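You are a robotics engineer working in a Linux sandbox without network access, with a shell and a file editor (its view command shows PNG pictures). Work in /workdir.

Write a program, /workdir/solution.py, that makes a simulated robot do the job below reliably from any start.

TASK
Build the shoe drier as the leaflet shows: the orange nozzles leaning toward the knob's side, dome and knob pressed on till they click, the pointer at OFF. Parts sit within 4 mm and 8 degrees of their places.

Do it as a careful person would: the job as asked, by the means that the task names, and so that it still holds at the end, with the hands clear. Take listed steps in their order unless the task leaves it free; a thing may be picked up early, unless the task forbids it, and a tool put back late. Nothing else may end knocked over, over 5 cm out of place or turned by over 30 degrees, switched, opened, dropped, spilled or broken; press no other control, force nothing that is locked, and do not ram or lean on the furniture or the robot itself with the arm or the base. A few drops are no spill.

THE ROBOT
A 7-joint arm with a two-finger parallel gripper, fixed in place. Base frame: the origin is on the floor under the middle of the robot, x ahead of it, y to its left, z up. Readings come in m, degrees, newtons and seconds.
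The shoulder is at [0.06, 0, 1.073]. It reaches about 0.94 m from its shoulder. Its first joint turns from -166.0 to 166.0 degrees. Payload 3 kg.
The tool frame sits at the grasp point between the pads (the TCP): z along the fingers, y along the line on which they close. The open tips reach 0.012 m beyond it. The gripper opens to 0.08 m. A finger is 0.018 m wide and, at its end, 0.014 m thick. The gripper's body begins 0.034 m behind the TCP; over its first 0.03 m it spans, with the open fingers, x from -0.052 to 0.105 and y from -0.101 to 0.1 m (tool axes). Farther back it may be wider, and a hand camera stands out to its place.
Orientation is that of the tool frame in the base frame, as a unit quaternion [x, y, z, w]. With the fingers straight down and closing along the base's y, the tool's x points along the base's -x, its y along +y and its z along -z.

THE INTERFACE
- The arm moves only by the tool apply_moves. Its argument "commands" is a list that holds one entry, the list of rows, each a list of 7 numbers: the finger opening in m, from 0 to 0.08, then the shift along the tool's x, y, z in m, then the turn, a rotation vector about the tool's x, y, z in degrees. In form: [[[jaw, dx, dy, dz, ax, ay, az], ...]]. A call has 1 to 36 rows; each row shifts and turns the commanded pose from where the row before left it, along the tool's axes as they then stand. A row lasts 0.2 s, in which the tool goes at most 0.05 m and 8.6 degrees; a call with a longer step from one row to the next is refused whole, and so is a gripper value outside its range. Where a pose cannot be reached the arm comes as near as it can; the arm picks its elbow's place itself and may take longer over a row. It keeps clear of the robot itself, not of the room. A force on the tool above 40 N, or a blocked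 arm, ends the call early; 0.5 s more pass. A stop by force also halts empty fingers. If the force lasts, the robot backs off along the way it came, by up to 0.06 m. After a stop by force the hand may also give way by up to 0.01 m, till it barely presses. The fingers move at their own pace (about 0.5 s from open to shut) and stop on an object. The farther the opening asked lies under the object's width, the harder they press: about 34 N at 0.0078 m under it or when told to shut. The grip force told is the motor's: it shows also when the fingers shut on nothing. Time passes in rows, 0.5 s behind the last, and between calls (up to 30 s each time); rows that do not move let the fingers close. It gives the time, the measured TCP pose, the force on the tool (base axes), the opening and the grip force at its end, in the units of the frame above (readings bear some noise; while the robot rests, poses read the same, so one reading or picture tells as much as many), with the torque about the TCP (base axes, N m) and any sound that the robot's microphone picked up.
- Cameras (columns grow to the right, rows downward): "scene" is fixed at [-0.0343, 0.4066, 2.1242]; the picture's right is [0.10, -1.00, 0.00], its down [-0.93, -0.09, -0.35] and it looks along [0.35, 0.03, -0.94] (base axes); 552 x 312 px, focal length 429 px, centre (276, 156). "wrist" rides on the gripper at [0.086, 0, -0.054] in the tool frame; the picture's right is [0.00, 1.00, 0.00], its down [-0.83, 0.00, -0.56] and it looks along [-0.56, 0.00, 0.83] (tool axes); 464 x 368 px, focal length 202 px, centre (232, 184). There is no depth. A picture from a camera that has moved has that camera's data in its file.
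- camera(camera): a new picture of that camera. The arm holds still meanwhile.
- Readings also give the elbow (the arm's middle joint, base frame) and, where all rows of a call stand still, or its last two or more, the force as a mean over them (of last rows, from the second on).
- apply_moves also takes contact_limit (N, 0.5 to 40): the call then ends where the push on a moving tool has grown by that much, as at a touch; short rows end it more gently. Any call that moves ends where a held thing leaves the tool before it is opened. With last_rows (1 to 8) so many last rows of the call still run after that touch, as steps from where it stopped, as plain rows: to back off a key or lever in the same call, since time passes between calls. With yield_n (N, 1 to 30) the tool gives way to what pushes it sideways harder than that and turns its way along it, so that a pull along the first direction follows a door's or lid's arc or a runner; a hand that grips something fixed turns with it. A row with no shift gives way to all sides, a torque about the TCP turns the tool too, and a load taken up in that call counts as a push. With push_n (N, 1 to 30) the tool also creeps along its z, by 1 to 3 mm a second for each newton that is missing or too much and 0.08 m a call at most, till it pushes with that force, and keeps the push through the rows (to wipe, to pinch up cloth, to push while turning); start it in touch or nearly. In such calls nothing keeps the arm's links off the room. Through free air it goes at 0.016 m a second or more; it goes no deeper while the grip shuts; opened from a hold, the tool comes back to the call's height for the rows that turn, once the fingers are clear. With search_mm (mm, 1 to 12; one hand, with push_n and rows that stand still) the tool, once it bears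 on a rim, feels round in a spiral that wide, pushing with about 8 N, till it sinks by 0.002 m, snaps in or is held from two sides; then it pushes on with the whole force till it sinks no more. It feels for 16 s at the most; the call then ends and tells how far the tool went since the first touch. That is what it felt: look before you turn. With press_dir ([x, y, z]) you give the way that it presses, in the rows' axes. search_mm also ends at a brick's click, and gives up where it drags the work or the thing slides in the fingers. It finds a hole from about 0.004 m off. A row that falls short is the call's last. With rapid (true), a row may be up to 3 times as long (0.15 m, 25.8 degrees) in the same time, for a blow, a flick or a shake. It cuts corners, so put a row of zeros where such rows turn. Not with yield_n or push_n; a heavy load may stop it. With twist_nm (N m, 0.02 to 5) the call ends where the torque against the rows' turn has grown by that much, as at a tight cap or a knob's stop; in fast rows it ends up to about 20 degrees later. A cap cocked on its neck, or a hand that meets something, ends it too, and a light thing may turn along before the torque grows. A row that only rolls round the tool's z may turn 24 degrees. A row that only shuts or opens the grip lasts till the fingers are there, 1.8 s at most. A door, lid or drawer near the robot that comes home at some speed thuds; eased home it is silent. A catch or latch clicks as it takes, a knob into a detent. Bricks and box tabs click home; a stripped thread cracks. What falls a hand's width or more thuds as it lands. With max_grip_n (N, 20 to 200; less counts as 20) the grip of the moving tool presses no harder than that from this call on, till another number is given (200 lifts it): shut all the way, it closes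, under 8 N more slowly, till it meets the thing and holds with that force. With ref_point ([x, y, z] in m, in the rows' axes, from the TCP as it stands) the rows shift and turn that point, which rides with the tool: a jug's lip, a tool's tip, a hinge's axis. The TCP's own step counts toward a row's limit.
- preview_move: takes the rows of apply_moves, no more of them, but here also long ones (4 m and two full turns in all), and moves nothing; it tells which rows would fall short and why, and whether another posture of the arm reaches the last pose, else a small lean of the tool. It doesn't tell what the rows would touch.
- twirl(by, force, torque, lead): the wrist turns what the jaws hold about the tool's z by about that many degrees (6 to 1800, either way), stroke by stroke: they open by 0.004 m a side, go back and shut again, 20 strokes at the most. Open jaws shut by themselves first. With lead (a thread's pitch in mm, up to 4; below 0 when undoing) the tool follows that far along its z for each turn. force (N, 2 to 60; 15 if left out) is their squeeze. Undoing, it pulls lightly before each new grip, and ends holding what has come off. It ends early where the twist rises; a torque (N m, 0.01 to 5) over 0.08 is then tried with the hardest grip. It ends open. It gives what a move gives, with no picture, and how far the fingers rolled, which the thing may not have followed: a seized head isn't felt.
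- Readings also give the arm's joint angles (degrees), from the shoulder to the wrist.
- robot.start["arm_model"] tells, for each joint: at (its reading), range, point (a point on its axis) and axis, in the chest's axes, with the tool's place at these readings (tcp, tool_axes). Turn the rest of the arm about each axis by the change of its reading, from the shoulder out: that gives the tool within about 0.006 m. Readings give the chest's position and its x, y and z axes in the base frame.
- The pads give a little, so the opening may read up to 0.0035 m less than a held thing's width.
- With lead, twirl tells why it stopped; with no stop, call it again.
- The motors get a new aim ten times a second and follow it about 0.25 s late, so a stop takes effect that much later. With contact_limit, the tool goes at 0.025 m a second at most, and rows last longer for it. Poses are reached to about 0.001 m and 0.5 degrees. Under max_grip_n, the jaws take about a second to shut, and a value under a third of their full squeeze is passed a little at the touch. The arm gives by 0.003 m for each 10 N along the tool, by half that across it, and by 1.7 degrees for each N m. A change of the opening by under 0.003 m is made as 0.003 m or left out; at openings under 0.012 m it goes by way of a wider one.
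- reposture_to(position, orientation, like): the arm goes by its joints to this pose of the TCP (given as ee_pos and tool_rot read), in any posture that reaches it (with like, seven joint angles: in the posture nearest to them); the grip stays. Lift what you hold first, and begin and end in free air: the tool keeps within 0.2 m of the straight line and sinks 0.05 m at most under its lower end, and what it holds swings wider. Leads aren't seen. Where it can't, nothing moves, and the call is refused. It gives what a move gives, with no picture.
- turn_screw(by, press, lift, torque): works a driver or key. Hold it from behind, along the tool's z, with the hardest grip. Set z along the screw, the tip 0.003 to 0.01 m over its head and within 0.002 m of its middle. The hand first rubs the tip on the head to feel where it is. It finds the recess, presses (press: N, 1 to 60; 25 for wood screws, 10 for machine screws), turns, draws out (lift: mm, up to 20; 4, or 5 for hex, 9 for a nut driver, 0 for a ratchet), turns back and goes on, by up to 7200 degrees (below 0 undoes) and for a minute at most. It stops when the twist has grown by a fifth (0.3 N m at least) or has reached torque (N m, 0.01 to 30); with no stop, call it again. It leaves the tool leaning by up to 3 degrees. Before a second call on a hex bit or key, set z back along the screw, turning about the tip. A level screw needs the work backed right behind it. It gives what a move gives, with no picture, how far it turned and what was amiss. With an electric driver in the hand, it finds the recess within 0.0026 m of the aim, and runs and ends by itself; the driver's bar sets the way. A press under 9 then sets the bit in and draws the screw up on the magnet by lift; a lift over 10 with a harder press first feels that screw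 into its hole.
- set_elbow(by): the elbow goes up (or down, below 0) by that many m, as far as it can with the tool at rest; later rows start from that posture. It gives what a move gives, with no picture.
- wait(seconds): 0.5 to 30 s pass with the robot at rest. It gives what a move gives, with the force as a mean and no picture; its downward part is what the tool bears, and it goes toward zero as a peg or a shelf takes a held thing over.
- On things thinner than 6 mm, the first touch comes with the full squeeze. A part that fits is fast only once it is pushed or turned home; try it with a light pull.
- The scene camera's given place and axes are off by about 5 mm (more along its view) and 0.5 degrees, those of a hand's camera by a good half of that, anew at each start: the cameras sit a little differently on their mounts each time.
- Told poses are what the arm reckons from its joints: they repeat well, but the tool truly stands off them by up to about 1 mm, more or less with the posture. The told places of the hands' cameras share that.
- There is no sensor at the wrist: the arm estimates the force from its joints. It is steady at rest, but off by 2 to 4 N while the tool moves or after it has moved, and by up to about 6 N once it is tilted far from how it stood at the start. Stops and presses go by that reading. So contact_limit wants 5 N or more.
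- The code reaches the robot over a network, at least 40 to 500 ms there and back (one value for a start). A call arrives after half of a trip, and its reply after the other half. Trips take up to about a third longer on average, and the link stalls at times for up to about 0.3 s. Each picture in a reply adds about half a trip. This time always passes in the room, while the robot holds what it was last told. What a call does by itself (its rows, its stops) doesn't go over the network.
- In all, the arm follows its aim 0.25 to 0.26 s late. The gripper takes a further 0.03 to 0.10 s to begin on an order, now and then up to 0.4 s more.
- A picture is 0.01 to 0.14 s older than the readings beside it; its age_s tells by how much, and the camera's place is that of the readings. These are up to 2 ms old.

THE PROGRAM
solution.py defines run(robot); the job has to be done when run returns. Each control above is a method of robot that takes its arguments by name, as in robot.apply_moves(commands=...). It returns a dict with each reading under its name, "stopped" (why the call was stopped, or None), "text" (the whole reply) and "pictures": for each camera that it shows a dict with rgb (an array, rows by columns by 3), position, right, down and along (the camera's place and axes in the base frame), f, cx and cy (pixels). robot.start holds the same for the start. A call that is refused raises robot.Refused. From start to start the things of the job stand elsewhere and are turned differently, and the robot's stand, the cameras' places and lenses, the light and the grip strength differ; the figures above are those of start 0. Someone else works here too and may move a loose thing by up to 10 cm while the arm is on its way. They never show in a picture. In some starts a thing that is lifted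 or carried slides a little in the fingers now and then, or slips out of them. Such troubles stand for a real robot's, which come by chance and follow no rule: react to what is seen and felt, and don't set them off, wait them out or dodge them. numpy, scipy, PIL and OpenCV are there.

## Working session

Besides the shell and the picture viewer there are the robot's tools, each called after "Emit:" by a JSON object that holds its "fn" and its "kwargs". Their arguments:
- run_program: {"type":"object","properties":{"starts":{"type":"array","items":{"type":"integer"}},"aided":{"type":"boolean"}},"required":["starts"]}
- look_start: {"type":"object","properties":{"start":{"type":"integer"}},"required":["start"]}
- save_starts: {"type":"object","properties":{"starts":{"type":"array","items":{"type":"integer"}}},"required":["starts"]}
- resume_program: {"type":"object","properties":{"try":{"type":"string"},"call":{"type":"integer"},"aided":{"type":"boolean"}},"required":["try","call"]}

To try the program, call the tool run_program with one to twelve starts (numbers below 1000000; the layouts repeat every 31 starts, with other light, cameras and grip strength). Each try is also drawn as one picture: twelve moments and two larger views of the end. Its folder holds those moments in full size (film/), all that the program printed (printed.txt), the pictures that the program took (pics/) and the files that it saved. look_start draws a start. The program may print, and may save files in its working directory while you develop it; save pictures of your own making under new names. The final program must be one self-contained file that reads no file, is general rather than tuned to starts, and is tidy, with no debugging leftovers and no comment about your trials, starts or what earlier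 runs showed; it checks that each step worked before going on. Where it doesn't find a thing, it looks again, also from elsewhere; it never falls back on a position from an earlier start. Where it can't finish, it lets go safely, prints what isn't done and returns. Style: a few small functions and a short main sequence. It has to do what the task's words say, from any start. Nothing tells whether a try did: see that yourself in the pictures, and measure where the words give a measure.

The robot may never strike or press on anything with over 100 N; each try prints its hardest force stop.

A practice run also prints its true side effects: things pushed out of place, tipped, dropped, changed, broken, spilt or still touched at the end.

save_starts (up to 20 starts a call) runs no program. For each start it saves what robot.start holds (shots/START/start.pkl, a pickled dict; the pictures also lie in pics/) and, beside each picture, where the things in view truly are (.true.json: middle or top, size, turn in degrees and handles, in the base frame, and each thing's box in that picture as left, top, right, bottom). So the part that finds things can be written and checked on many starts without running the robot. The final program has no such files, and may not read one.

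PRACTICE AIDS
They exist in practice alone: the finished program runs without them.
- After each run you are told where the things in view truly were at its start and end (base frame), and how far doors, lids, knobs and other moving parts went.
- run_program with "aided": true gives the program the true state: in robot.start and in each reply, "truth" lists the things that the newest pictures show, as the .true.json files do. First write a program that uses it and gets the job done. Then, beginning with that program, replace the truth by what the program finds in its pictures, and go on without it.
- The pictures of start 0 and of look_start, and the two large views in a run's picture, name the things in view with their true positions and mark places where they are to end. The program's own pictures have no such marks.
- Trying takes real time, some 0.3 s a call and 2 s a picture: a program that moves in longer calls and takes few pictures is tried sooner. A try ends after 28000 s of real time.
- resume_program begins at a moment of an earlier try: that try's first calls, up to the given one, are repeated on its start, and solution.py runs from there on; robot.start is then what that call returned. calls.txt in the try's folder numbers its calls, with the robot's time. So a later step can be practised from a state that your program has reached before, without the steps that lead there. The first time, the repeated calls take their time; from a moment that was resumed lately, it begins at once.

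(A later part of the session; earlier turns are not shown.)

```bash
cd /workdir && cat src/d_plan.py
```

```text
# ---------------------------------------------------------------- the arm's reach and room
# Links: (offset from the joint before, joint axis). Balls: (x, y, z, radius with a margin).

LINKS = [(SHOULDER, UP), ((0, 0, 0), (0, 1, 0)), ((0, 0, 0.316), UP), ((0.0825, 0, 0), (0, 1, 0)),
         ((-0.0825, 0, 0.384), UP), ((0, 0, 0), (0, 1, 0)), ((-0.088, 0, 0.207), UP)]
JOINT_RANGE = np.array([(-155, -90, -1, 34, -150, 15, -200), (155, 95, 1, 165, 150, 170, 110)])
FOREARM = np.array([(0, 0, 0, 0.063), (0, 0.07, 0, 0.068), (0, 0.06, -0.09, 0.066), (0, 0.02, -0.18, 0.072),
                    (0, 0, -0.27, 0.072), (0.04, 0, -0.36, 0.08)])
PALM = np.array([(0, y, z, r - taper * y * y) for y in np.linspace(-0.084, 0.084, 13)
                 for z, r, taper in ((-0.057, 0.029, 0.6), (-0.08, 0.035, 1.2))]
                + [(-0.04, y, z, 0.018) for y in (-0.008, 0.008) for z in (-0.05, -0.068)]
                + [(0.095, 0, -0.06, 0.028), (0.06, 0, -0.075, 0.016), (0, -0.06, -0.125, 0.04)]
                + [(0, 0, z, 0.052) for z in (-0.125, -0.16, -0.2, -0.24)])
CORNER = 0.005  # the radius of the balls that fill out the corners of the fingers and of the palm
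HOVER = 0.045


def hand_balls(opening):
    y = opening / 2
    half = [(x, y + 0.007, z, 0.009) for x in (-0.003, 0.003) for z in (0.001, -0.007)] + [(0, y + 0.017, -0.025, 0.015)]
    half += [(x, y + across, 0.0075, CORNER) for x in (-0.006, 0.006) for across in (0.003, 0.011)]
    half += [(x, across, -0.039, CORNER) for x in (-0.016, 0.016) for across in (0.06, 0.072, 0.084, 0.096)]
    return np.vstack([PALM, half, np.multiply(half, (1, -1, 1, 1))])


def part_balls(part, grip):
    """Balls around a part that has this pose in the tool's frame."""
    skin = carry(grip, part.shape.skin)
    skin = skin[np.unique(np.round(skin / 0.015), axis=0, return_index=True)[1]]
    return np.c_[skin, np.full(len(skin), 0.008)]


def joints_for(tools):
    """The elbow-up joint angles for each tool pose; out of range where there are none."""
    tip, fingers = tools[:, :3, 3] - SHOULDER, tools[:, :3, 2]
    upper, lower = np.hypot(0.316, 0.0825), np.hypot(0.384, 0.0825)
    offset = unit(np.cross(fingers, np.cross(UP, tip)))
    for _ in range(14):
        x, y, z = (tip - 0.207 * fingers - 0.088 * offset).T
        span, swing, pitch = np.sqrt(x * x + y * y + z * z), np.arctan2(y, x), np.arctan2(np.hypot(x, y), z)
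        rise, fall = (np.arccos(np.clip((a * a + span * span - b * b) / (2 * a * span), -1, 1))
                      for a, b in ((upper, lower), (lower, upper)))
        shoulder, slope = pitch - rise - np.arctan2(0.0825, 0.316), pitch + fall + np.arctan2(0.0825, 0.384)
        forearm = np.c_[np.sin(slope) * np.cos(swing), np.sin(slope) * np.sin(swing), np.cos(slope)]
        wanted = unit(forearm - fingers * dot(forearm, fingers)[:, None])
        solved, offset = dot(offset, wanted) > 0.9995, unit(offset + 2 * wanted)
    side, hinge = np.c_[-np.sin(swing), np.cos(swing), 0 * swing], np.cross(offset, fingers)
    joints = np.degrees([swing, shoulder, 0 * swing, slope - shoulder,
                         np.arctan2(dot(np.cross(side, hinge), forearm), dot(side, hinge)),
                         np.arctan2(dot(forearm, offset), dot(forearm, fingers)) * solved,
                         np.arctan2(dot(offset, tools[:, :3, 1]), -dot(offset, tools[:, :3, 0]))]).T
    joints[:, 6] = (joints[:, 6] + 225) % 360 - 225
    return joints


def in_range(joints, margin=0):
    return ((joints > JOINT_RANGE[0] - margin) & (joints < JOINT_RANGE[1] + margin)).all(axis=-1)


def link_poses(joints):
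    """For each set of joint angles, the poses of the seven links; the last is the tool's."""
    poses = [np.eye(4)]
    for (offset, axis), angles in zip(LINKS, joints.T):
        step = np.tile(frame(offset), (len(joints), 1, 1))
        step[:, :3, :3] = Rotation.from_rotvec(np.outer(np.radians(angles), axis)).as_matrix()
        poses.append(poses[-1] @ step)
    return poses[1:]


class Room:
    """The table and the things on it, but for one, as obstacles."""

    def __init__(self, things, but=None):
        skins = [carry(thing.pose, thing.shape.skin) for thing in things if thing is not but]
        self.tree = cKDTree(np.vstack(skins + [np.zeros(3)]))

    def gaps(self, joints, balls):
        """For each set of joint angles, the free space around each ball of the hand and the forearm."""
        links = link_poses(joints)
        centres = np.hstack([link[:, None, :3, 3] + group[:, :3] @ link[:, :3, :3].transpose(0, 2, 1)
                             for link, group in ((links[6], balls), (links[4], FOREARM))])
        distance = np.minimum(self.tree.query(centres, distance_upper_bound=0.11)[0], centres[..., 2] - TABLE)
        return distance - np.r_[balls[:, 3], FOREARM[:, 3]]

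    def strain(self, tools, opening):
        """How awkward it is to lower the hand to each of these poses; infinite where it cannot be done."""
        shape, tools, balls = tools.shape[:-2], tools.reshape(-1, 4, 4), hand_balls(opening)
        radii = np.r_[balls[:, 3], FOREARM[:, 3]]
        strain = (np.degrees(np.arccos(np.clip(-tools[:, 2, 2], -1, 1))) / 16) ** 2
        for height in (0, HOVER / 2, HOVER + 0.015):
            joints = joints_for(raised(tools, height))
            live = np.isfinite(strain) & in_range(joints)
            strain[~live] = np.inf
            if live.any():
                gaps = self.gaps(joints[live], balls)
                cramp = np.maximum(0, 1 - gaps / 0.012) ** 2 @ np.where(radii > CORNER, 1, 0.1)
                cramp += 12 * np.maximum(0, 1 - gaps[:, radii == CORNER].min(axis=1) / 0.0025)
                stretch = np.maximum(0, 4 - joints[live, 3] / 14) ** 2
                strain[live] += np.where(gaps.min(axis=1) > 0, cramp + stretch, np.inf)
        return strain.reshape(shape)


def between(start, goal, count):
    """The poses along the straight way in so many steps, with both its ends."""
    step = inverse(start) @ goal
    return np.array([start @ frame(step[:3, 3] * part, turn_of(step) * part) for part in np.linspace(0, 1, count + 1)])


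def aloft(tool, height):
    """The pose lifted to this height, and drawn in as far as the arm's reach asks."""
    inward = -unit((tool[:3, 3] - SHOULDER) * (1, 1, 0))
    tools = np.array([frame(shift * inward) @ raised(tool, max(0, height - tool[2, 3]))
                      for shift in np.arange(0, 0.3, 0.01)])
    return tools[np.argmax(joints_for(tools)[:, 3] > JOINT_RANGE[0, 3] + 10)]


def route(room, start, goal, balls, height):
    """The poses between which the arm swings from the start to the goal: at this height if that is clear,
    or else higher, or else lower."""
    ways = []
    for level in np.r_[np.arange(height, 1.21, 0.02), np.arange(height - 0.02, TABLE, -0.02)]:
        first, last = aloft(start, level), aloft(goal, level)
        ends = joints_for(np.array([first, last]))
        swing = np.linspace(*ends, 2 + int(abs(ends[1] - ends[0]).max() / 1.5))
        spare = room.gaps(swing, balls).min() - 0.02
        for low, high in ((start, first), (goal, last)):
            gaps = room.gaps(joints_for(between(low, high, 12)), balls).min(axis=1)
            spare = min(spare, gaps.min() - min(gaps[0] - 0.002, 0.003))
        if in_range(ends, 7).all():
            ways.append((spare, first, last))
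            if spare > 0:
                break
    spare, first, last = max(ways, key=lambda way: way[0], default=(-1, None, None))
    if spare < -0.008:
        raise Trouble("there is no clear way for the arm")
    return first, last


# ---------------------------------------------------------------- choosing grips

@dataclass
class Handling:
    """How a kind of part is gripped and put in."""
    symmetry: int  # the turn after which it looks the same
    height: float  # of the grip, over its foot
    sides: list  # (headings of the tool, width between the pads, drawback)
    entry: float  # how far it travels in its seat
    leeway: float = 0.016  # what the fingers open beyond its width
    pushes: tuple = ()  # the forces with which a push fit is pressed home
    clicks: bool = False


ALL_ROUND = range(0, 360, 15)
FIRM = (28, 33)
HANDLING = {
    "plug": Handling(1, 0.0275, [([0], 0.035, 0)], 0.0105, pushes=FIRM),
    "dome": Handling(1, 0.026, [([0], 0.0512, 0)], 0.012, pushes=FIRM, clicks=True),
    "knob": Handling(360, 0.017, [(ALL_ROUND, 0.0288, 0)], 0.010, pushes=FIRM, clicks=True),
    "collar": Handling(180, 0.023, [([90], 0.0402, 0), ([0], 0.0482, 0.5)], 0.0235, leeway=0.009),
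    "long duct": Handling(180, 0.143, [([90], 0.026, 0), ([0], 0.034, 1)], 0.0235),
    "short duct": Handling(180, 0.085, [([0], 0.018, 0), ([90], 0.024, 2)], 0.023),
    "shoe nozzle": Handling(360, 0.042, [([90, 270], 0.0344, 0)], 0.0216),
    "glove nozzle": Handling(180, 0.052, [([0], 0.0202, 0), ([90], 0.0498, 4)], 0.018),
}
CROSSWISE = {"collar": 0.05, "long duct": 0.036, "short duct": 0.025}  # widths of grips that ignore the flats


@dataclass
class Move:
    """A way of taking a part to a goal: the tool's poses in the part's frame, for taking and for leaving it."""
    strain: float = np.inf
    part: Thing = None
    goal: np.ndarray = None
    take: np.ndarray = None
    leave: np.ndarray = None
    width: float = None
    seat: Seat = None

    def __bool__(self):
        return bool(np.isfinite(self.strain))

    @property
    def opening(self):
        return self.width + HANDLING[self.part.kind].leeway


@functools.lru_cache(maxsize=None)
def grips(kind, crosswise):
    """For each width, the tool's poses in the part's frame, with their drawbacks. The poses in a row
    differ only by the part's symmetry."""
    handling, classes, skin = HANDLING[kind], [], cKDTree(SHAPES[kind].skin)
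    sides = handling.sides + ([(range(0, 180, 10), CROSSWISE[kind], 4)] if crosswise and kind in CROSSWISE else [])
    for headings, width, drawback in sides:
        rows = list(itertools.product(headings, np.arange(-54, 55, 3 if crosswise else 4.5)))
        poses = np.array([[tool_pose(handling.height * UP, heading + turn, lean)
                           for turn in range(0, 360, max(handling.symmetry, 15))] for heading, lean in rows])
        clear = [np.all(skin.query(carry(pose, PALM[:, :3]))[0] > PALM[:, 3]) for pose in poses[:, 0]]
        classes.append((poses[clear], width, drawback + np.maximum(np.array(rows)[clear, 1], 0) / 18))
    return classes


def least(moves):
    return min(moves, key=lambda move: move.strain, default=Move())


def best_moves(part, goals, room, crosswise=False):
    """For each goal, the least awkward way of taking the part there."""
    moves = [Move(part=part, goal=goal) for goal in goals]
    for poses, width, drawbacks in grips(part.kind, crosswise):
        opening = width + HANDLING[part.kind].leeway
        takes = drawbacks[:, None] + 0.3 * room.strain(part.pose @ poses, opening)
        rows = np.argsort(takes.min(axis=1))[:60]
        poses, takes = poses[rows], takes[rows]
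        leaves = room.strain(np.array(goals)[:, None, None] @ poses, opening)
        for n, strains in enumerate(takes.min(axis=1) + leaves.min(axis=2)):
            row = strains.argmin()
            take, leave = poses[row, takes[row].argmin()], poses[row, leaves[n, row].argmin()]
            moves[n] = least([moves[n], Move(strains[row], part, goals[n], take, leave, width)])
    return moves


def best_move(part, goal, room):
    return best_moves(part, [goal], room)[0]


def twin(kind, pose, like):
    """Of the poses in which such a part looks the same, the one nearest to another."""
    symmetry = 1 if kind == "knob" and pose[2, 2] < 0.7 else HANDLING[kind].symmetry
    return pose @ upright(0, 0, 0, symmetry * round(yaw_of(inverse(pose) @ like) / symmetry))


# ---------------------------------------------------------------- planning ahead
# A list of things begins with the drier's base.

AWKWARD = 4.5


def loose(things, kinds=HANDLING):
    return [thing for thing in things if thing.kind in kinds and not thing.seat]


def empty_seats(things):
    return [seat for seat in SEATS if all(thing.seat is not seat for thing in things)]


def easiest_move(seat, things):
    parts = [part for part in loose(things, [seat.kind]) if not part.fallen]
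    move = least(best_move(part, things[0].pose @ seat.place, Room(things, part)) for part in parts)
    return replace(move, seat=seat)


def awkward_parts(seats, things):
    """The parts that will be hard to take when their turn comes, each with its goal and the room at that time."""
    future = [replace(thing) for thing in things]
    for seat in seats:
        move = easiest_move(seat, future)
        if move.part:
            part, room = things[future.index(move.part)], Room(future, move.part)
            move.part.pose, move.part.seat = move.goal, seat
            if move.strain > AWKWARD and move.strain > AWKWARD + best_move(move.part, move.goal, room).strain:
                yield part, move.goal, room


def free_spots(things, bare, count=4):
    """The roomiest of the bare places of the table, now and once the drier is built."""
    skin = np.vstack([carry(thing.pose, thing.shape.skin[::4]) for thing in things + assembly(things[0].pose, SEATS)])
    space = np.min([cKDTree(skin[skin[:, 2] > TABLE + height, :2]).query(bare[:, :2])[0] / need
                    for height, need in ((-1, 0.08), (0.06, 0.15), (0.12, 0.2))], axis=0)
    for _ in range(count):
        spot = bare[space.argmax()]
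        space[np.linalg.norm(bare - spot, axis=1) < 0.08] = 0
        yield spot
        if space.max() < 0.75:
            break


def move_aside(part, things, bare, goal=None, later_room=None):
    """The best move of the part to a free spot, from which it may later have to go on to a goal."""
    places = [upright(*spot, bearing_of(spot) + turn) for spot in free_spots(without(things, part), bare)
              for turn in range(0, HANDLING[part.kind].symmetry, 90)]
    moves = best_moves(part, places, Room(things, part), crosswise=True)
    for move in moves:
        if later_room and move:
            move.strain += 0.5 * best_move(Thing(part.kind, move.goal), goal, later_room).strain
    return least(moves)


def neighbour_moves(part, things, bare, plan):
    """Moves that set one of the part's neighbours aside, with the strain of what is then planned for the part."""
    others = [other for other in loose(without(things, part)) if not other.fallen]
    for other in sorted(others, key=lambda thing: np.linalg.norm(thing.middle - part.middle))[:3]:
        move = move_aside(other, things, bare[np.linalg.norm(bare - part.middle, axis=1) > 0.18])
        yield replace(move, strain=move.strain + 2 + plan(part, without(things, other), bare).strain)


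def clearing_move(seats, things, bare):
    """A move that makes an awkward part easier to take: of the part itself, or of a neighbour in its way."""
    for part, goal, later_room in awkward_parts(seats, things):
        plan = functools.partial(move_aside, goal=goal, later_room=later_room)
        move = plan(part, things, bare)
        if move.strain > 2 * AWKWARD:
            move = least([move, *neighbour_moves(part, things, bare, plan)])
        if move:
            return move
    return Move()


# ---------------------------------------------------------------- standing up what has fallen

WAISTS = {  # where a lying part may be gripped: the height and the forward shift there, and the bend of its axis
    "plug": [(0.0155, 0, 0), (0.0155, 0, 90)], "dome": [(0.019, 0, 0), (0.019, 0, 90)],
    "knob": [(0.01, 0, 0), (0.01, 0, 90)], "glove nozzle": [(0.048, 0, 0)],
    "long duct": [(0.142, 0, 0), (0.11, 0, 0), (0.05, 0, 0), (0.018, 0, 0)],
    "short duct": [(0.085, 0, 0), (0.05, 0, 0), (0.015, 0, 0)], "shoe nozzle": [(0.015, 0, 0), (0.04, 0.007, 30)]}
REVERSIBLE = ["plug", "long duct", "short duct"]


def heading_of(pose):
    """The way in which a lying part's top points."""
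    return np.degrees(np.arctan2(pose[1, 2], pose[0, 2]))


def lying_grips(part):
    """The tool's poses in a lying part's frame, the widths between the pads, and the drawbacks."""
    skin, found = carry(part.pose, part.shape.skin), []
    for height, shift, bend in WAISTS[part.kind]:
        waist = part.pose @ frame((0, -shift, height), (bend, 0, 0))
        section = skin[abs((skin - waist[:3, 3]) @ waist[:3, 2]) < 0.006]
        for turn, lean, roll in itertools.product((0, 180), range(-65, 36, 5), (0, -10, 10)):
            centre = np.r_[waist[:2, 3], max(waist[2, 3], TABLE + 0.0175 + 0.0003 * abs(roll))]
            tool = tool_pose(centre, heading_of(waist) + turn, lean) @ frame(turn=(roll, 0, 0))
            if np.all(np.linalg.norm(carry(tool, PALM[:, None, :3]) - skin, axis=2) > PALM[:, 3:]):
                found.append((inverse(part.pose) @ tool, np.ptp(section @ tool[:3, 1]), abs(roll) / 3))
    return map(np.array, zip(*found))


def rise_needed(part):
    """The turn after which a lying part can be let go, to rock onto its foot. One that lies on its back
    is turned over first, and one that stands on its head is tipped onto its side."""
    if part.tilt > 120:
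        return 68 if part.tilt > 165 else -108
    centre = part.shape.skin.mean(axis=0)
    foot = part.shape.vertices[part.shape.vertices[:, 2] < 0.002] - centre
    tipping = np.degrees(np.arctan2(np.max(-foot[:, :2] @ unit(part.pose[2, :2])), centre[2]))
    return part.tilt - np.clip(tipping - 14, 0, 30)


def spread_over(spots, part, rise):
    """The lying part's poses on these spots, all ways round, after its top has risen by this angle."""
    pose = frame(turn=(0, -rise, 0)) @ upright(0, 0, 0, -heading_of(part.pose)) @ part.pose
    return np.array([Thing(part.kind, upright(0, 0, 0, bearing_of(spot) + yaw) @ pose).resting(spot)
                     for spot in spots for yaw in range(0, 360, 30)])


def righting_move(part, things, bare):
    """A move that stands a fallen part up, or else lays it where that is easier."""
    room, spots = Room(things, part), list(free_spots(without(things, part), bare, 3))
    poses, widths, drawbacks = lying_grips(part)
    opening = widths.max() + HANDLING[part.kind].leeway
    stands, beds = spread_over(spots, part, rise_needed(part)), spread_over(spots, part, 0)
    here, standing_up, in_bed = (drawbacks + room.strain(goals[:, None] @ poses, opening)
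                                 for goals in (part.pose[None], stands, beds))
    afterwards = np.min(in_bed + standing_up.min(axis=0), axis=1, keepdims=True)
    strains = here + np.vstack([standing_up, in_bed + afterwards + 10])
    goal, grip = np.unravel_index(strains.argmin(), strains.shape)
    return Move(strains.min(), part, [*stands, *beds][goal], poses[grip], poses[grip], widths[grip])


def righting_moves(things, bare):
    """A move for each fallen part, or for a neighbour in its way. Of poses that look alike, the handiest counts."""
    for part in loose(things, WAISTS):
        if part.fallen:
            poses = [part.pose] + [part.flipped()] * (part.kind in REVERSIBLE)
            if part.tilt > 165:
                poses = [upright(*part.pose[:3, 3], yaw) @ frame(turn=(0, 179.5, 0)) for yaw in range(0, 360, 45)]
            move = least(righting_move(Thing(part.kind, pose), without(things, part), bare) for pose in poses)
            part.pose, move.part = move.part.pose, part
            yield move or least(neighbour_moves(part, things, bare, righting_move))
```

```bash
cd /workdir && cat src/e_hand.py
```

```text
# ---------------------------------------------------------------- the hand

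class Hand:
    """The arm with its gripper and its camera. A part that it holds moves along in the model."""

    def __init__(self, robot):
        self.robot, self.camera = robot, Camera()
        self.opening, self.part, self.grip, self.clicked = 0.08, None, None, False
        self.read(robot.start)

    def read(self, reply):
        self.pose = frame(reply["ee_pos"])
        self.pose[:3, :3] = Rotation.from_quat(reply["tool_rot"]).as_matrix()
        self.joints, self.width, self.stopped = reply["joint angles"], reply["grip_width"], reply["stopped"]
        self.view = None
        self.clicked |= any(sound in str(reply.get("heard")) for sound in ("snap", "click"))
        if self.part:
            self.part.pose = self.pose @ self.grip
            if self.width < 0.008 or "left the tool" in str(self.stopped):
                kind, self.part = self.part.kind, None
                raise Trouble(f"the {kind} slipped out of the fingers")

    def send(self, steps, **options):
        rows = [[float(value) for value in (self.opening, *step[:3, 3], *turn_of(step))] for step in steps]
        for first in range(0, len(rows), 36):
            self.read(self.robot.apply_moves(commands=[rows[first:first + 36]], **options))
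            if self.stopped:
                break

    def line(self, goal, stride):
        """The steps of the straight way to the goal."""
        whole = inverse(self.pose) @ goal
        count = 1 + int(max(np.linalg.norm(whole[:3, 3]) / stride, np.linalg.norm(turn_of(whole)) / 7))
        way = between(self.pose, goal, count)
        return inverse(way[:-1]) @ way[1:]

    def expect_free_way(self):
        if self.stopped:
            raise Trouble("the arm was stopped on its way")

    def move(self, goal):
        """Goes straight to the goal through free air, downward only slowly, and comes to rest."""
        stride = 0.03 if goal[2, 3] > self.pose[2, 3] + 0.05 else 0.011
        self.send([*self.line(goal, stride), frame()])
        self.expect_free_way()

    def rise(self):
        self.move(raised(self.pose, HOVER))

    def turn_joints(self, start, end):
        """Takes the tool along the way that it goes when all joints turn evenly between these angles.
        Where the arm declines, or would stray from it in its present posture, the tool is led along."""
        count = 2 + int(abs(end - start).sum() / 3)
        way, own_way = (link_poses(np.linspace(joints, end, count))[6] for joints in (start, self.joints))
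        if abs(own_way - way)[:, :3, 3].max() < 0.015:
            with contextlib.suppress(self.robot.Refused):
                turn = Rotation.from_matrix(way[-1, :3, :3]).as_quat().tolist()
                return self.read(self.robot.reposture_to(position=way[-1, :3, 3].tolist(), orientation=turn,
                                                         like=end.tolist()))
        self.send([*self.line(way[0], 0.02), *(inverse(way[:-1]) @ way[1:])])

    def swing(self, first, last):
        ends = joints_for(np.array([first, last]))
        for start, end in itertools.pairwise(np.linspace(*ends, 2 + int(np.ptp(ends, axis=0)[:6].max() / 40))):
            self.turn_joints(start, end)
            self.expect_free_way()

    def travel(self, goal, things):
        """Goes up, over the things and down to the goal. The empty hand keeps above the tallest loose part."""
        balls, height = hand_balls(max(self.width, self.opening)), max(self.pose[2, 3], goal[2, 3])
        if self.part:
            balls = np.vstack([balls, part_balls(self.part, self.grip)])
        else:
            height = max(height, TABLE + 0.2)
        first, last = route(Room(things, self.part), self.pose, goal, balls, height)
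        if not close(first, self.pose, 0.002, 1):
            self.move(first)
        self.swing(first, last)
        self.move(goal)

    def feel(self, goal, force=7, stride=0.003):
        """Goes toward the goal until something resists with this force; tells whether it did."""
        self.send(self.line(goal, stride), contact_limit=force)
        return bool(self.stopped)

    def bear_down(self, steps, **options):
        self.send(steps, push_n=9, press_dir=(-self.pose[2, :3]).tolist(), **options)

    def wriggle(self):
        """Bears down while twisting and rocking the part a little about its foot, which frees it if it is wedged."""
        turns = [sign * np.array(turn) for turn in ((0, 0, 1), (0.7, 0, 0), (0, 0.7, 0), (0, 0, 1))
                 for sign in (1, 1, -1, -1, -1, -1, 1, 1)]
        self.bear_down([self.grip @ frame(turn=turn) @ inverse(self.grip) for turn in turns])

    def search(self):
        """Feels around for the opening of a seat on whose rim the part rests."""
        self.bear_down([frame()] * 2, search_mm=4)

    def hold(self, part, pose):
        self.part, self.grip, part.pose = part, inverse(self.pose) @ pose, pose

    def clasp(self, part, width):
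        """Shuts the fingers on a part of this width."""
        self.opening = 0
        self.send([frame()] * 2)
        if not 0.65 * width < self.width < width + 0.005:
            raise Trouble(f"the {part.kind} is not rightly between the fingers")
        self.hold(part, part.pose)

    def release(self, opening):
        self.part, self.opening = None, opening
        self.send([frame()] * 3)

    def look(self):
        """The wrist camera's view from where the hand stands."""
        if not self.view:
            picture = self.robot.camera(camera="wrist")["pictures"]["wrist"]
            self.view = View(picture, self.camera, self.pose, self.width)
        return self.view
```

```bash
cd /workdir && cat src/f_task.py
```

```text
# ---------------------------------------------------------------- the job

SEARCH_ORDER = ["shoe nozzle", "glove nozzle", "plug", "long duct", "collar", "short duct", "dome", "knob"]
ANY_YAW = (0, -30, 30, -60, 60, 90)
LOW_PARTS = ["plug", "dome", "knob", "collar"]


def survey_poses(place, shift, low):
    """Poses that show the table around this place from the front, from behind and from above."""
    bearing, reach = bearing_of(place), min(reach_of(place), 0.72)
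    front, behind = (np.clip(bearing + shift + turns, -HANDY_BEARING, HANDY_BEARING)
                     for turns in (np.array([-32, 3, 38]), np.array([35, 12, -10, -30])))
    return ([tool_pose(around_robot(way, 0.53, 1.16), way, -10) for way in front]
            + [tool_pose(around_robot(way, 0.76, 1.14), way + 180, -15) for way in behind]
            + [tool_pose(around_robot(bearing, reach, low), bearing + turn) for turn in (90, -90)])


class Job:
    """What is known of the table, and the steps of the work."""

    def __init__(self, robot):
        self.robot, self.hand = robot, Hand(robot)
        self.home, self.things, self.way_back = self.hand.pose, [], None
        self.area, self.bare = None, None  # the part of the table that the things span, and the bare places in it
        self.surveys, self.clearings, self.looked_ahead, self.close_ups = 0, 0, False, []

    @property
    def base(self):
        return self.things[0]

    # ------------------------------------------------------------ looking

    def look_around(self, place):
        """Pictures of the table around this place, from other poses each time."""
        tall = any(thing.seat and thing.kind == "long duct" for thing in self.things)
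        views, self.close_ups = self.close_ups, []
        for pose in survey_poses(place, (0, 8, -8, 20, -20)[self.surveys % 5], 1.08 if tall else 1.03):
            self.hand.travel(pose, self.things)
            views.append(self.hand.look())
        self.surveys += 1
        self.hand.camera.table_colour = table_colour(views, table_grid(place, 0.3, 0.01))
        return views

    def survey(self):
        """Finds the base with the parts that sit on it, the leaflet and the loose parts."""
        if self.things:
            place = self.base.middle
        else:
            self.go_home()
            place = rough_base_place(View(self.robot.camera(camera="scene")["pictures"]["scene"], Camera()))
        views, seats = self.look_around(place), [thing.seat for thing in self.things if thing.seat]
        base, *parts = drier = assembly(find_base(views, place, seats), seats)
        for view in views:
            view.refresh()
        things = [base] + [part for part in parts if not refuted(part, best_views(views, part.middle, 5), drier)]
        things += find_leaflet(views, things)
        votes = Votes(views, base.middle, 0.7, things)
        for kind in SEARCH_ORDER:
            count = sum(seat.kind == kind for seat in empty_seats(things))
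            things += find_parts(votes, kind, count, things)
        self.area = self.area or Delaunay(np.vstack([thing.corners[:, :2] for thing in things]))
        self.things, self.bare, self.looked_ahead = things, votes.bare_places(self.area), False

    def inspect(self, part, turns=(0,)):
        """Looks closely at a loose part, which may be off by one of these turns, and corrects its pose.
        Where a neighbour hides it, the pose from the survey stands."""
        view, others = self.hand.look(), without(self.things, part)
        if len(outline(part, view, others)[0]) < 50:
            return
        score, seen = settle(part.kind, [part.spun(turn) for turn in turns], [view], others)
        if score < (0.3 if part.kind == "plug" else 0.4):
            self.close_ups = [view]
            raise Trouble(f"the {part.kind} is not where it was")
        part.pose = twin(part.kind, seen.resting(np.r_[seen.middle[:2], part.bottom]), part.pose)

    def measure_grip(self):
        """Corrects the pose of the part in the hand, where it may have slid or turned."""
        hand, part = self.hand, self.hand.part
        trial = functools.partial(best_fit, part.kind, views=[hand.look()], others=without(self.things, part),
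                                  slack=IN_HAND, axes=frame(hand.pose[:3, 3]))
        score, pose = trial([part.pose])
        if score < 0.45 or not close(pose, part.pose, 0.0025, 4):
            across_flats = abs(hand.grip[1, :2]).max() > 0.97
            starts = [] if across_flats else [part.pose @ upright(0, 0, 0, turn) for turn in ANY_YAW]
            starts += [raised(hand.pose @ frame(turn=(0, swing, 0)) @ hand.grip, -drop)
                       for swing in (-16, -8, 0, 8, 16) for drop in (0, 0.004, 0.008, 0.012, 0.016)]
            other_score, other_pose = trial(starts)
            pose = trial([other_pose if other_score > score + 0.03 else pose])[1]
        hand.hold(part, pose)

    def measure_base(self, least_score=0.25):
        """The base's pose as the hand sees it. The model takes over its place on the table."""
        score, pose = best_fit("base", [self.base.pose], [self.hand.look()], self.things[1:], UNDER_HAND)
        if score < least_score:
            raise Trouble("the base is not where it was")
        self.base.pose = upright(*pose[:2, 3], TABLE, yaw_of(pose))
        for thing in self.things:
            if thing.seat:
                thing.pose = self.base.pose @ thing.seat.place
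        return pose

    def measure_seat(self, seat):
        """The seat's pose in the base's frame; that of a nozzle leans with the duct under it."""
        base = self.measure_base(0.5)
        if "nozzle" not in seat.kind:
            return seat.place
        duct = min((thing for thing in self.things if thing.seat and "duct" in thing.kind),
                   key=lambda thing: np.linalg.norm(thing.seat.place[:2, 3] - seat.place[:2, 3]))
        score, pose = best_fit(duct.kind, [base @ duct.seat.place], [self.hand.look()], without(self.things, duct),
                               IN_SOCKET)
        if score < 0.42:
            raise Trouble(f"the {duct.kind} does not stand in its socket")
        return inverse(base) @ pose @ inverse(duct.seat.place) @ seat.place

    def sits(self, part):
        """Looks where a part that was let go on its seat has come to rest, and tells whether it is home."""
        held = part.pose
        goal = twin(part.kind, self.measure_base() @ part.seat.place, held)
        starts = [raised(goal, height) for height in np.arange(0, max(held[2, 3] - goal[2, 3], 0) + 0.002, 0.004)]
        score, seen = best_fit(part.kind, starts, [self.hand.look()], without(self.things, part), ON_SEAT)
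        if score > 0.4 and close(twin(part.kind, seen, goal), goal, 0.0035, 6):
            return True
        part.pose = seen if score > 0.4 else held
        return False

    # ------------------------------------------------------------ handling

    def tool_for(self, goal, move, height=0.0):
        """Where the tool has to be for the part in the hand to stand so high over the goal."""
        like = move.goal @ move.leave @ self.hand.grip
        return raised(twin(move.part.kind, goal, like), height) @ inverse(self.hand.grip)

    def approach(self, move):
        """Brings the open hand over the part; tells whether that stands as the move expects."""
        part, before = move.part, move.part.pose
        self.hand.opening = move.opening
        self.hand.travel(raised(part.pose @ move.take, HOVER), self.things)
        self.inspect(part, ANY_YAW if HANDLING[part.kind].symmetry == 180 or part.fallen else (0,))
        return close(part.pose, before, 0.006, 10)

    def take(self, move):
        """Lowers the fingers around the part, grips it and lifts it."""
        hand, part = self.hand, move.part
        hand.move(raised(part.pose @ move.take, 0.035))
        if hand.feel(part.pose @ move.take, 8, 0.005):
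            raise Trouble(f"the fingers met something on their way to the {part.kind}")
        self.inspect(part)
        if not close(hand.pose, part.pose @ move.take, 0.005, 12):
            raise Trouble(f"the {part.kind} has moved")
        hand.move(part.pose @ move.take)
        hand.clasp(part, move.width)
        self.way_back = replace(move, goal=part.pose, leave=move.take)
        hand.rise()

    def set_down(self, move):
        """Leaves the part in the hand on the table, at the move's goal."""
        hand, part = self.hand, move.part
        hand.travel(self.tool_for(move.goal, move, HOVER), self.things)
        self.measure_grip()
        goal = move.goal @ upright(0, 0, 0, yaw_of(inverse(move.goal) @ part.pose))
        hand.move(self.tool_for(goal, move, 0.02))
        hand.feel(self.tool_for(goal, move, -0.008))
        hand.release(move.opening)
        if not part.fallen:
            part.pose = upright(*part.pose[:3, 3], yaw_of(part.pose))
        part.pose = raised(part.pose, Thing(part.kind, move.goal).bottom - part.bottom)
        hand.rise()
        self.inspect(part, ANY_YAW)

    def line_up(self, move, place):
        """Brings the part in the hand just over this place of the base, by sight; gives the place's pose."""
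        for _ in range(4):
            goal = self.measure_base() @ place
            self.measure_grip()
            tool = self.tool_for(goal, move, HANDLING[move.part.kind].entry + 0.006)
            settled = close(tool, self.hand.pose, 0.002, 2)
            self.hand.feel(tool, stride=0.005)
            if settled:
                break
        return goal

    def insert(self, move, goal, remedies, all_the_way):
        """Lowers the part into its seat and presses a push fit home, with these remedies if it sticks.
        Tells whether it is past the rim."""
        hand, handling = self.hand, HANDLING[move.part.kind]
        rim = handling.entry - 0.0025

        def gap():
            seen = move.part.pose[2, 3] - goal[2, 3]
            return 0 if hand.clicked else max(seen, 0.003) if handling.clicks else seen

        for way_in in [lambda: hand.feel(self.tool_for(goal, move, -0.005))] + remedies:
            way_in()
            for force in handling.pushes:
                hand.feel(raised(hand.pose, -max(gap(), 0) - 0.004 - force * 0.0004), force, 0.0015)
                if not 0.0025 < gap() < rim:
                    break
            if gap() < (0.0025 if all_the_way or handling.pushes else rim):
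                break
        return gap() < rim

    def mount(self, move):
        """Puts the part in the hand on its seat. Once past the rim it is let go, so that it can settle;
        if it is not home then, it is gripped again and worked in. It is never lifted far from the seat,
        since a wedged nozzle would take its duct along."""
        hand, part, seat = self.hand, move.part, move.seat
        hand.travel(self.tool_for(self.base.pose @ seat.place, move, 0.055), self.things)
        place, entered, hand.clicked = self.measure_seat(seat), False, False
        for tries in range(6):
            if not entered:
                goal = self.line_up(move, place)
            entered = self.insert(move, goal, [hand.wriggle] + [hand.search] * (tries > 0), all_the_way=entered)
            if not entered:
                hand.feel(raised(hand.pose, 0.008))
                continue
            self.way_back, part.seat = None, seat
            hand.release(move.opening)
            if self.sits(part) and (hand.clicked or not HANDLING[part.kind].clicks):
                return hand.rise()
            hand.feel(twin(part.kind, part.pose, hand.pose @ hand.grip) @ inverse(hand.grip))
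            hand.clasp(part, move.width)
            part.seat = None
        raise Trouble(f"the {part.kind} does not go home")

    # ------------------------------------------------------------ the course of the work

    def next_move(self):
        """Stands up what has fallen, and sets aside what would be hard to take, before the next seat is filled.
        It looks through all later steps once, before the first tall part goes up."""
        things, seats = self.things, empty_seats(self.things)
        move = least(righting_moves(things, self.bare))
        if not move and self.clearings < 10:
            far = not self.looked_ahead and seats[0].kind not in LOW_PARTS
            move = clearing_move(seats if far else seats[:1], things, self.bare)
            self.looked_ahead |= far and not move
            self.clearings += bool(move)
        move = move or easiest_move(seats[0], things)
        if not move:
            raise Trouble(f"no {seats[0].kind} was found that can be taken")
        return move

    def build(self):
        """Makes move after move until all seats are filled."""
        for _ in range(40):
            if empty_seats(self.things):
                move = self.next_move()
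                if self.approach(move):
                    self.take(move)
                    self.mount(move) if move.seat else self.set_down(move)

    def back_off(self):
        """Puts back what the hand holds, or else leaves it where it is borne, and lifts the open hand."""
        hand, way_back, self.way_back = self.hand, self.way_back, None
        if hand.part and way_back and not hand.feel(raised(hand.pose, 0.03)):
            return self.set_down(way_back)
        if hand.part:
            hand.feel(raised(hand.pose, TABLE - 0.01 - hand.part.bottom), stride=0.005)
        hand.release(min(0.08, max(hand.opening, hand.width + 0.01)))
        if hand.pose[2, 3] < self.home[2, 3]:
            hand.rise()

    def go_home(self):
        if not close(self.hand.pose, self.home, 0.01, 5):
            self.hand.travel(self.home, self.things)


def attempt(robot, *steps):
    """Takes the steps until one fails; tells whether none did."""
    try:
        for step in steps:
            step()
    except (Trouble, robot.Refused, ValueError) as trouble:
        print("Trouble:", trouble)
        return False
    return True


def run(robot):
    job = Job(robot)
    for rounds in range(12):
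        steps = [job.back_off] * (rounds > 0) + [job.survey, job.build, job.survey]
        if attempt(robot, *steps) and not empty_seats(job.things):
            break
    any(attempt(robot, job.back_off, job.go_home) for _ in range(3))
    missing = [seat.kind for seat in empty_seats(job.things)]
    print("Not mounted: " + ", ".join(missing) if missing else "The shoe drier is built.")
```

```bash
cd /workdir && cp -r src src_v5 && cat src/dev_suffix.py && cat lg.py && python mk.py
```

```text
# ================= development instrumentation
import pickle, time, traceback
LOG = open('log.txt', 'w')
SHOTS = []
def say(*a):
    LOG.write(' '.join(str(x) for x in a) + '\n'); LOG.flush()
def mm(v): return np.round(np.asarray(v) * 1000, 1).tolist()
def pp(p): return f'{mm(p[:3,3])} y{yaw_of(p):.1f} t{np.degrees(np.arccos(np.clip(p[2,2],-1,1))):.1f}'
def dd(a, b):
    return f'd{mm(b[:3,3]-a[:3,3])} r{np.round(turn_of(b@inverse(a)),1).tolist()}'
JOB = []; TRUE = []
class Spy:
    def __init__(s, r): s.r = r; s.start = r.start; s.Refused = r.Refused; s.n = 0; s.last = r.start
    def __getattr__(s, name):
        def call(**k):
            s.n += 1
            try: rep = getattr(s.r, name)(**k)
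            except s.r.Refused as e:
                say('   REFUSED', name, e, np.round(k.get('like', []), 0), s.last['joint angles']); raise
            if name == 'camera' and k['camera'] == 'scene': say(f'   #{s.n} scene')
            elif name == 'camera':
                j = JOB[0]; c = dict(rep['pictures'][k['camera']])
                c.update(tool=j.hand.pose, w=j.hand.width, offset=j.hand.camera.offset, colour=j.hand.camera.table_colour, truth=rep.get('truth'), name=TAG[-1], call=s.n,
                         things=[(t.kind, t.pose, SEATS.index(t.seat) if t.seat else None, t is j.hand.part) for t in j.things])
                c['rgb'] = cv2.imencode('.png', np.asarray(c['rgb']))[1]
                say(f'   #{s.n} shot {len(SHOTS)}'); SHOTS.append(c)
                for t in c['truth'] or []:
                    if t['name'] in ('shoe drier leaflet',): continue
                    old = [x for x in TRUE if x[0] == t['name']]; h = j.hand.pose[:3, 3]
                    d = min([np.linalg.norm(np.subtract(x[1], t['centre'])) for x in old] + [9])
                    near = np.linalg.norm(np.subtract(t['centre'], h)[:2]) < .03
                    if d > .003 and not near and not TAG[-1].startswith('survey') or (d > .003 and TAG[-1].startswith('survey') and len(SHOTS) > 9) or (t['tilt'] > 3 and d > .001): say('  TRUTH', t['name'], t['centre'], t['yaw'], 'tilt', t['tilt'], 'd%.3f' % d, 'held' if near else '')
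                    if d > .001: TRUE.append((t['name'], t['centre']))
            else:
                s.last = rep
                opt = {a: b for a, b in k.items() if a in ('contact_limit', 'push_n')}
                st = rep['stopped'] or ''
                if 'changed by as much' in st: st = 'CL'
                say(f'   #{s.n} {name[:3]} t{rep["t"]} {mm(rep["ee_pos"])} F{rep["force"]} w{rep["grip_width"]}', opt or '', rep.get('heard') or '', st[:200],
                    rep['joint angles'] if name[:3] == 'rep' else '', [x[:200] for x in rep['text'].split('\n') if x.startswith('the tool')] if 'search_mm' in k else '', [x for x in rep['text'].split('\n') if 'short' in x or 'could not' in x] or '')
            return rep
        return call
TAG = ['']
def wrap(cls, name, show=None):
    f = getattr(cls, name)
    def g(self, *a, **k):
        what = next((x.kind if hasattr(x, 'kind') else x.part.kind for x in a if hasattr(x, 'kind') or getattr(x, 'part', None) is not None), '')
        TAG.append(f'{name} {what}'); say(' ' * (len(TAG) - 2) + '>', name, what)
        try:
            r = f(self, *a, **k)
            if show: say('  =', name, show(self, r, *a))
            return r
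        except Trouble as e:
            say('  !!', name, e); raise
        finally: TAG.pop()
    setattr(cls, name, g)
wrap(Job, 'survey', lambda s, r: '; '.join(f'{t.kind} {pp(t.pose)}' for t in s.things if not t.seat) + f' | cam {mm(s.hand.camera.offset[:3,3])} {np.round(turn_of(s.hand.camera.offset),2)} bare {len(s.bare)}')
wrap(Job, 'approach', lambda s, r, m: f'{r} strain {m.strain:.1f} lean {np.degrees(np.arcsin((m.part.pose@m.take)[2,0])):.0f} w {m.width:.4f}' + (' FALLEN' if m.part.fallen else ''))
wrap(Job, 'insert', lambda s, r, m, g, *a: f'{r} clicked {s.hand.clicked} {dd(g, twin(m.part.kind, m.part.pose, g))}')
wrap(Job, 'sits', lambda s, r, p: f'{r} {dd(s.base.pose@p.seat.place, twin(p.kind, p.pose, s.base.pose@p.seat.place))}')
for n in ('mount', 'inspect', 'line_up', 'set_down', 'back_off', 'take', 'next_move'): wrap(Job, n)
for n in ('wriggle', 'search'): wrap(Hand, n)
QUIET = [0]
_mg = Job.measure_grip
def _measure_grip(self):
    view = self.hand.look(); p = self.hand.part.pose; QUIET[0] = 9; t0 = time.process_time()
    try: _mg(self)
    finally: QUIET[0] = 0
    say('     grip', dd(p, twin(self.hand.part.kind, self.hand.part.pose, p)), 'a%.2f' % _agree(self.hand.part, [view], self.things), 'MULTI' if time.process_time() - t0 > .6 else '')
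Job.measure_grip = _measure_grip
_best, _agree = best_fit, agreement
def best_fit(kind, poses, *a, **k):
    r = _best(kind, poses, *a, **k)
    if QUIET[0] < 3: say('     fit', kind, dd(poses[0], r[1]), 'a%.2f' % r[0])
    return r
_settle = settle
def settle(kind, poses, views, others):
    r = _settle(kind, poses, views, others)
    if not TAG[-1].startswith('survey'): say('     settle', kind, 'a%.2f' % r[0], dd(poses[0], twin(kind, r[1].pose, poses[0])))
    return r
_init = Job.__init__
def _new(self, robot): _init(self, robot); JOB.append(self)
Job.__init__ = _new
_run = run
def run(robot):
    t0 = time.time(); spy = Spy(robot)
    try: _run(spy)
    except Exception: say(traceback.format_exc()); print(traceback.format_exc()[-600:])
    finally:
        pickle.dump(SHOTS, open('shots.pkl', 'wb')); say('end', spy.last['t'], 'real', round(time.time() - t0), 'cpu', round(time.process_time()), spy.last.get('stops so far'))
"""lg.py RUNPREFIX : short digest of the logs"""
import sys,glob,re
for f in sorted(glob.glob(f'/workdir/runs/{sys.argv[1]}*/log.txt')):
    out=[]; cur=''; lows=[]; aside=[]
    L=open(f).read().split('\n')
    for i,l in enumerate(L):
        s=l.strip()
        if s.startswith('> approach'): cur=s[11:]
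        if s.startswith('> set_down'): aside.append(s[11:])
        if s.startswith('!!') and not L[i-1].strip().startswith('!!'): out.append(f'[{i}] '+s)
        if s.startswith('TRUTH') and 'd9.000' not in s and not ('held' in s and int(re.search(r'tilt (\d+)',s)[1])<8): out.append(f'[{i}] '+s[:120])
        if s.startswith(('REFUSED','Traceback','end','DROP')): out.append(f'[{i}] '+s[:170])
        if 'MULTI' in s: out.append(f'[{i}] {cur} '+s)
        if s.startswith(('= insert False','= sits False','= approach False')) or 'FALLEN' in s: out.append(f'[{i}] {cur} '+s[:75])
        if s.startswith(('> wriggle','> search')): out.append(f'[{i}] {cur} '+s)
        if s.startswith('= insert True') and cur in('dome','knob') and 'clicked False' in s: out.append(f'[{i}] {cur} NOCLICK '+s[:70])
        if s.startswith('#') and re.search('passed its limit|blocked|short|could not|thud|pop|crack',s): out.append(f'[{i}] {cur} '+s[:230])
        a=re.search(r' a(0\.\d\d)',s)
        if a and float(a[1])<.42: lows.append(f'{i}:{s.split(" d[")[0].split(" a0")[0]} {a[1]}')
    print('==',f.split('/')[-2],'aside:',','.join(aside)); print('\n'.join('  '+o for o in out[:int(sys.argv[2]) if len(sys.argv)>2 else 25]))
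    if lows: print('  low:',', '.join(lows[:10]))
1661 lines
```

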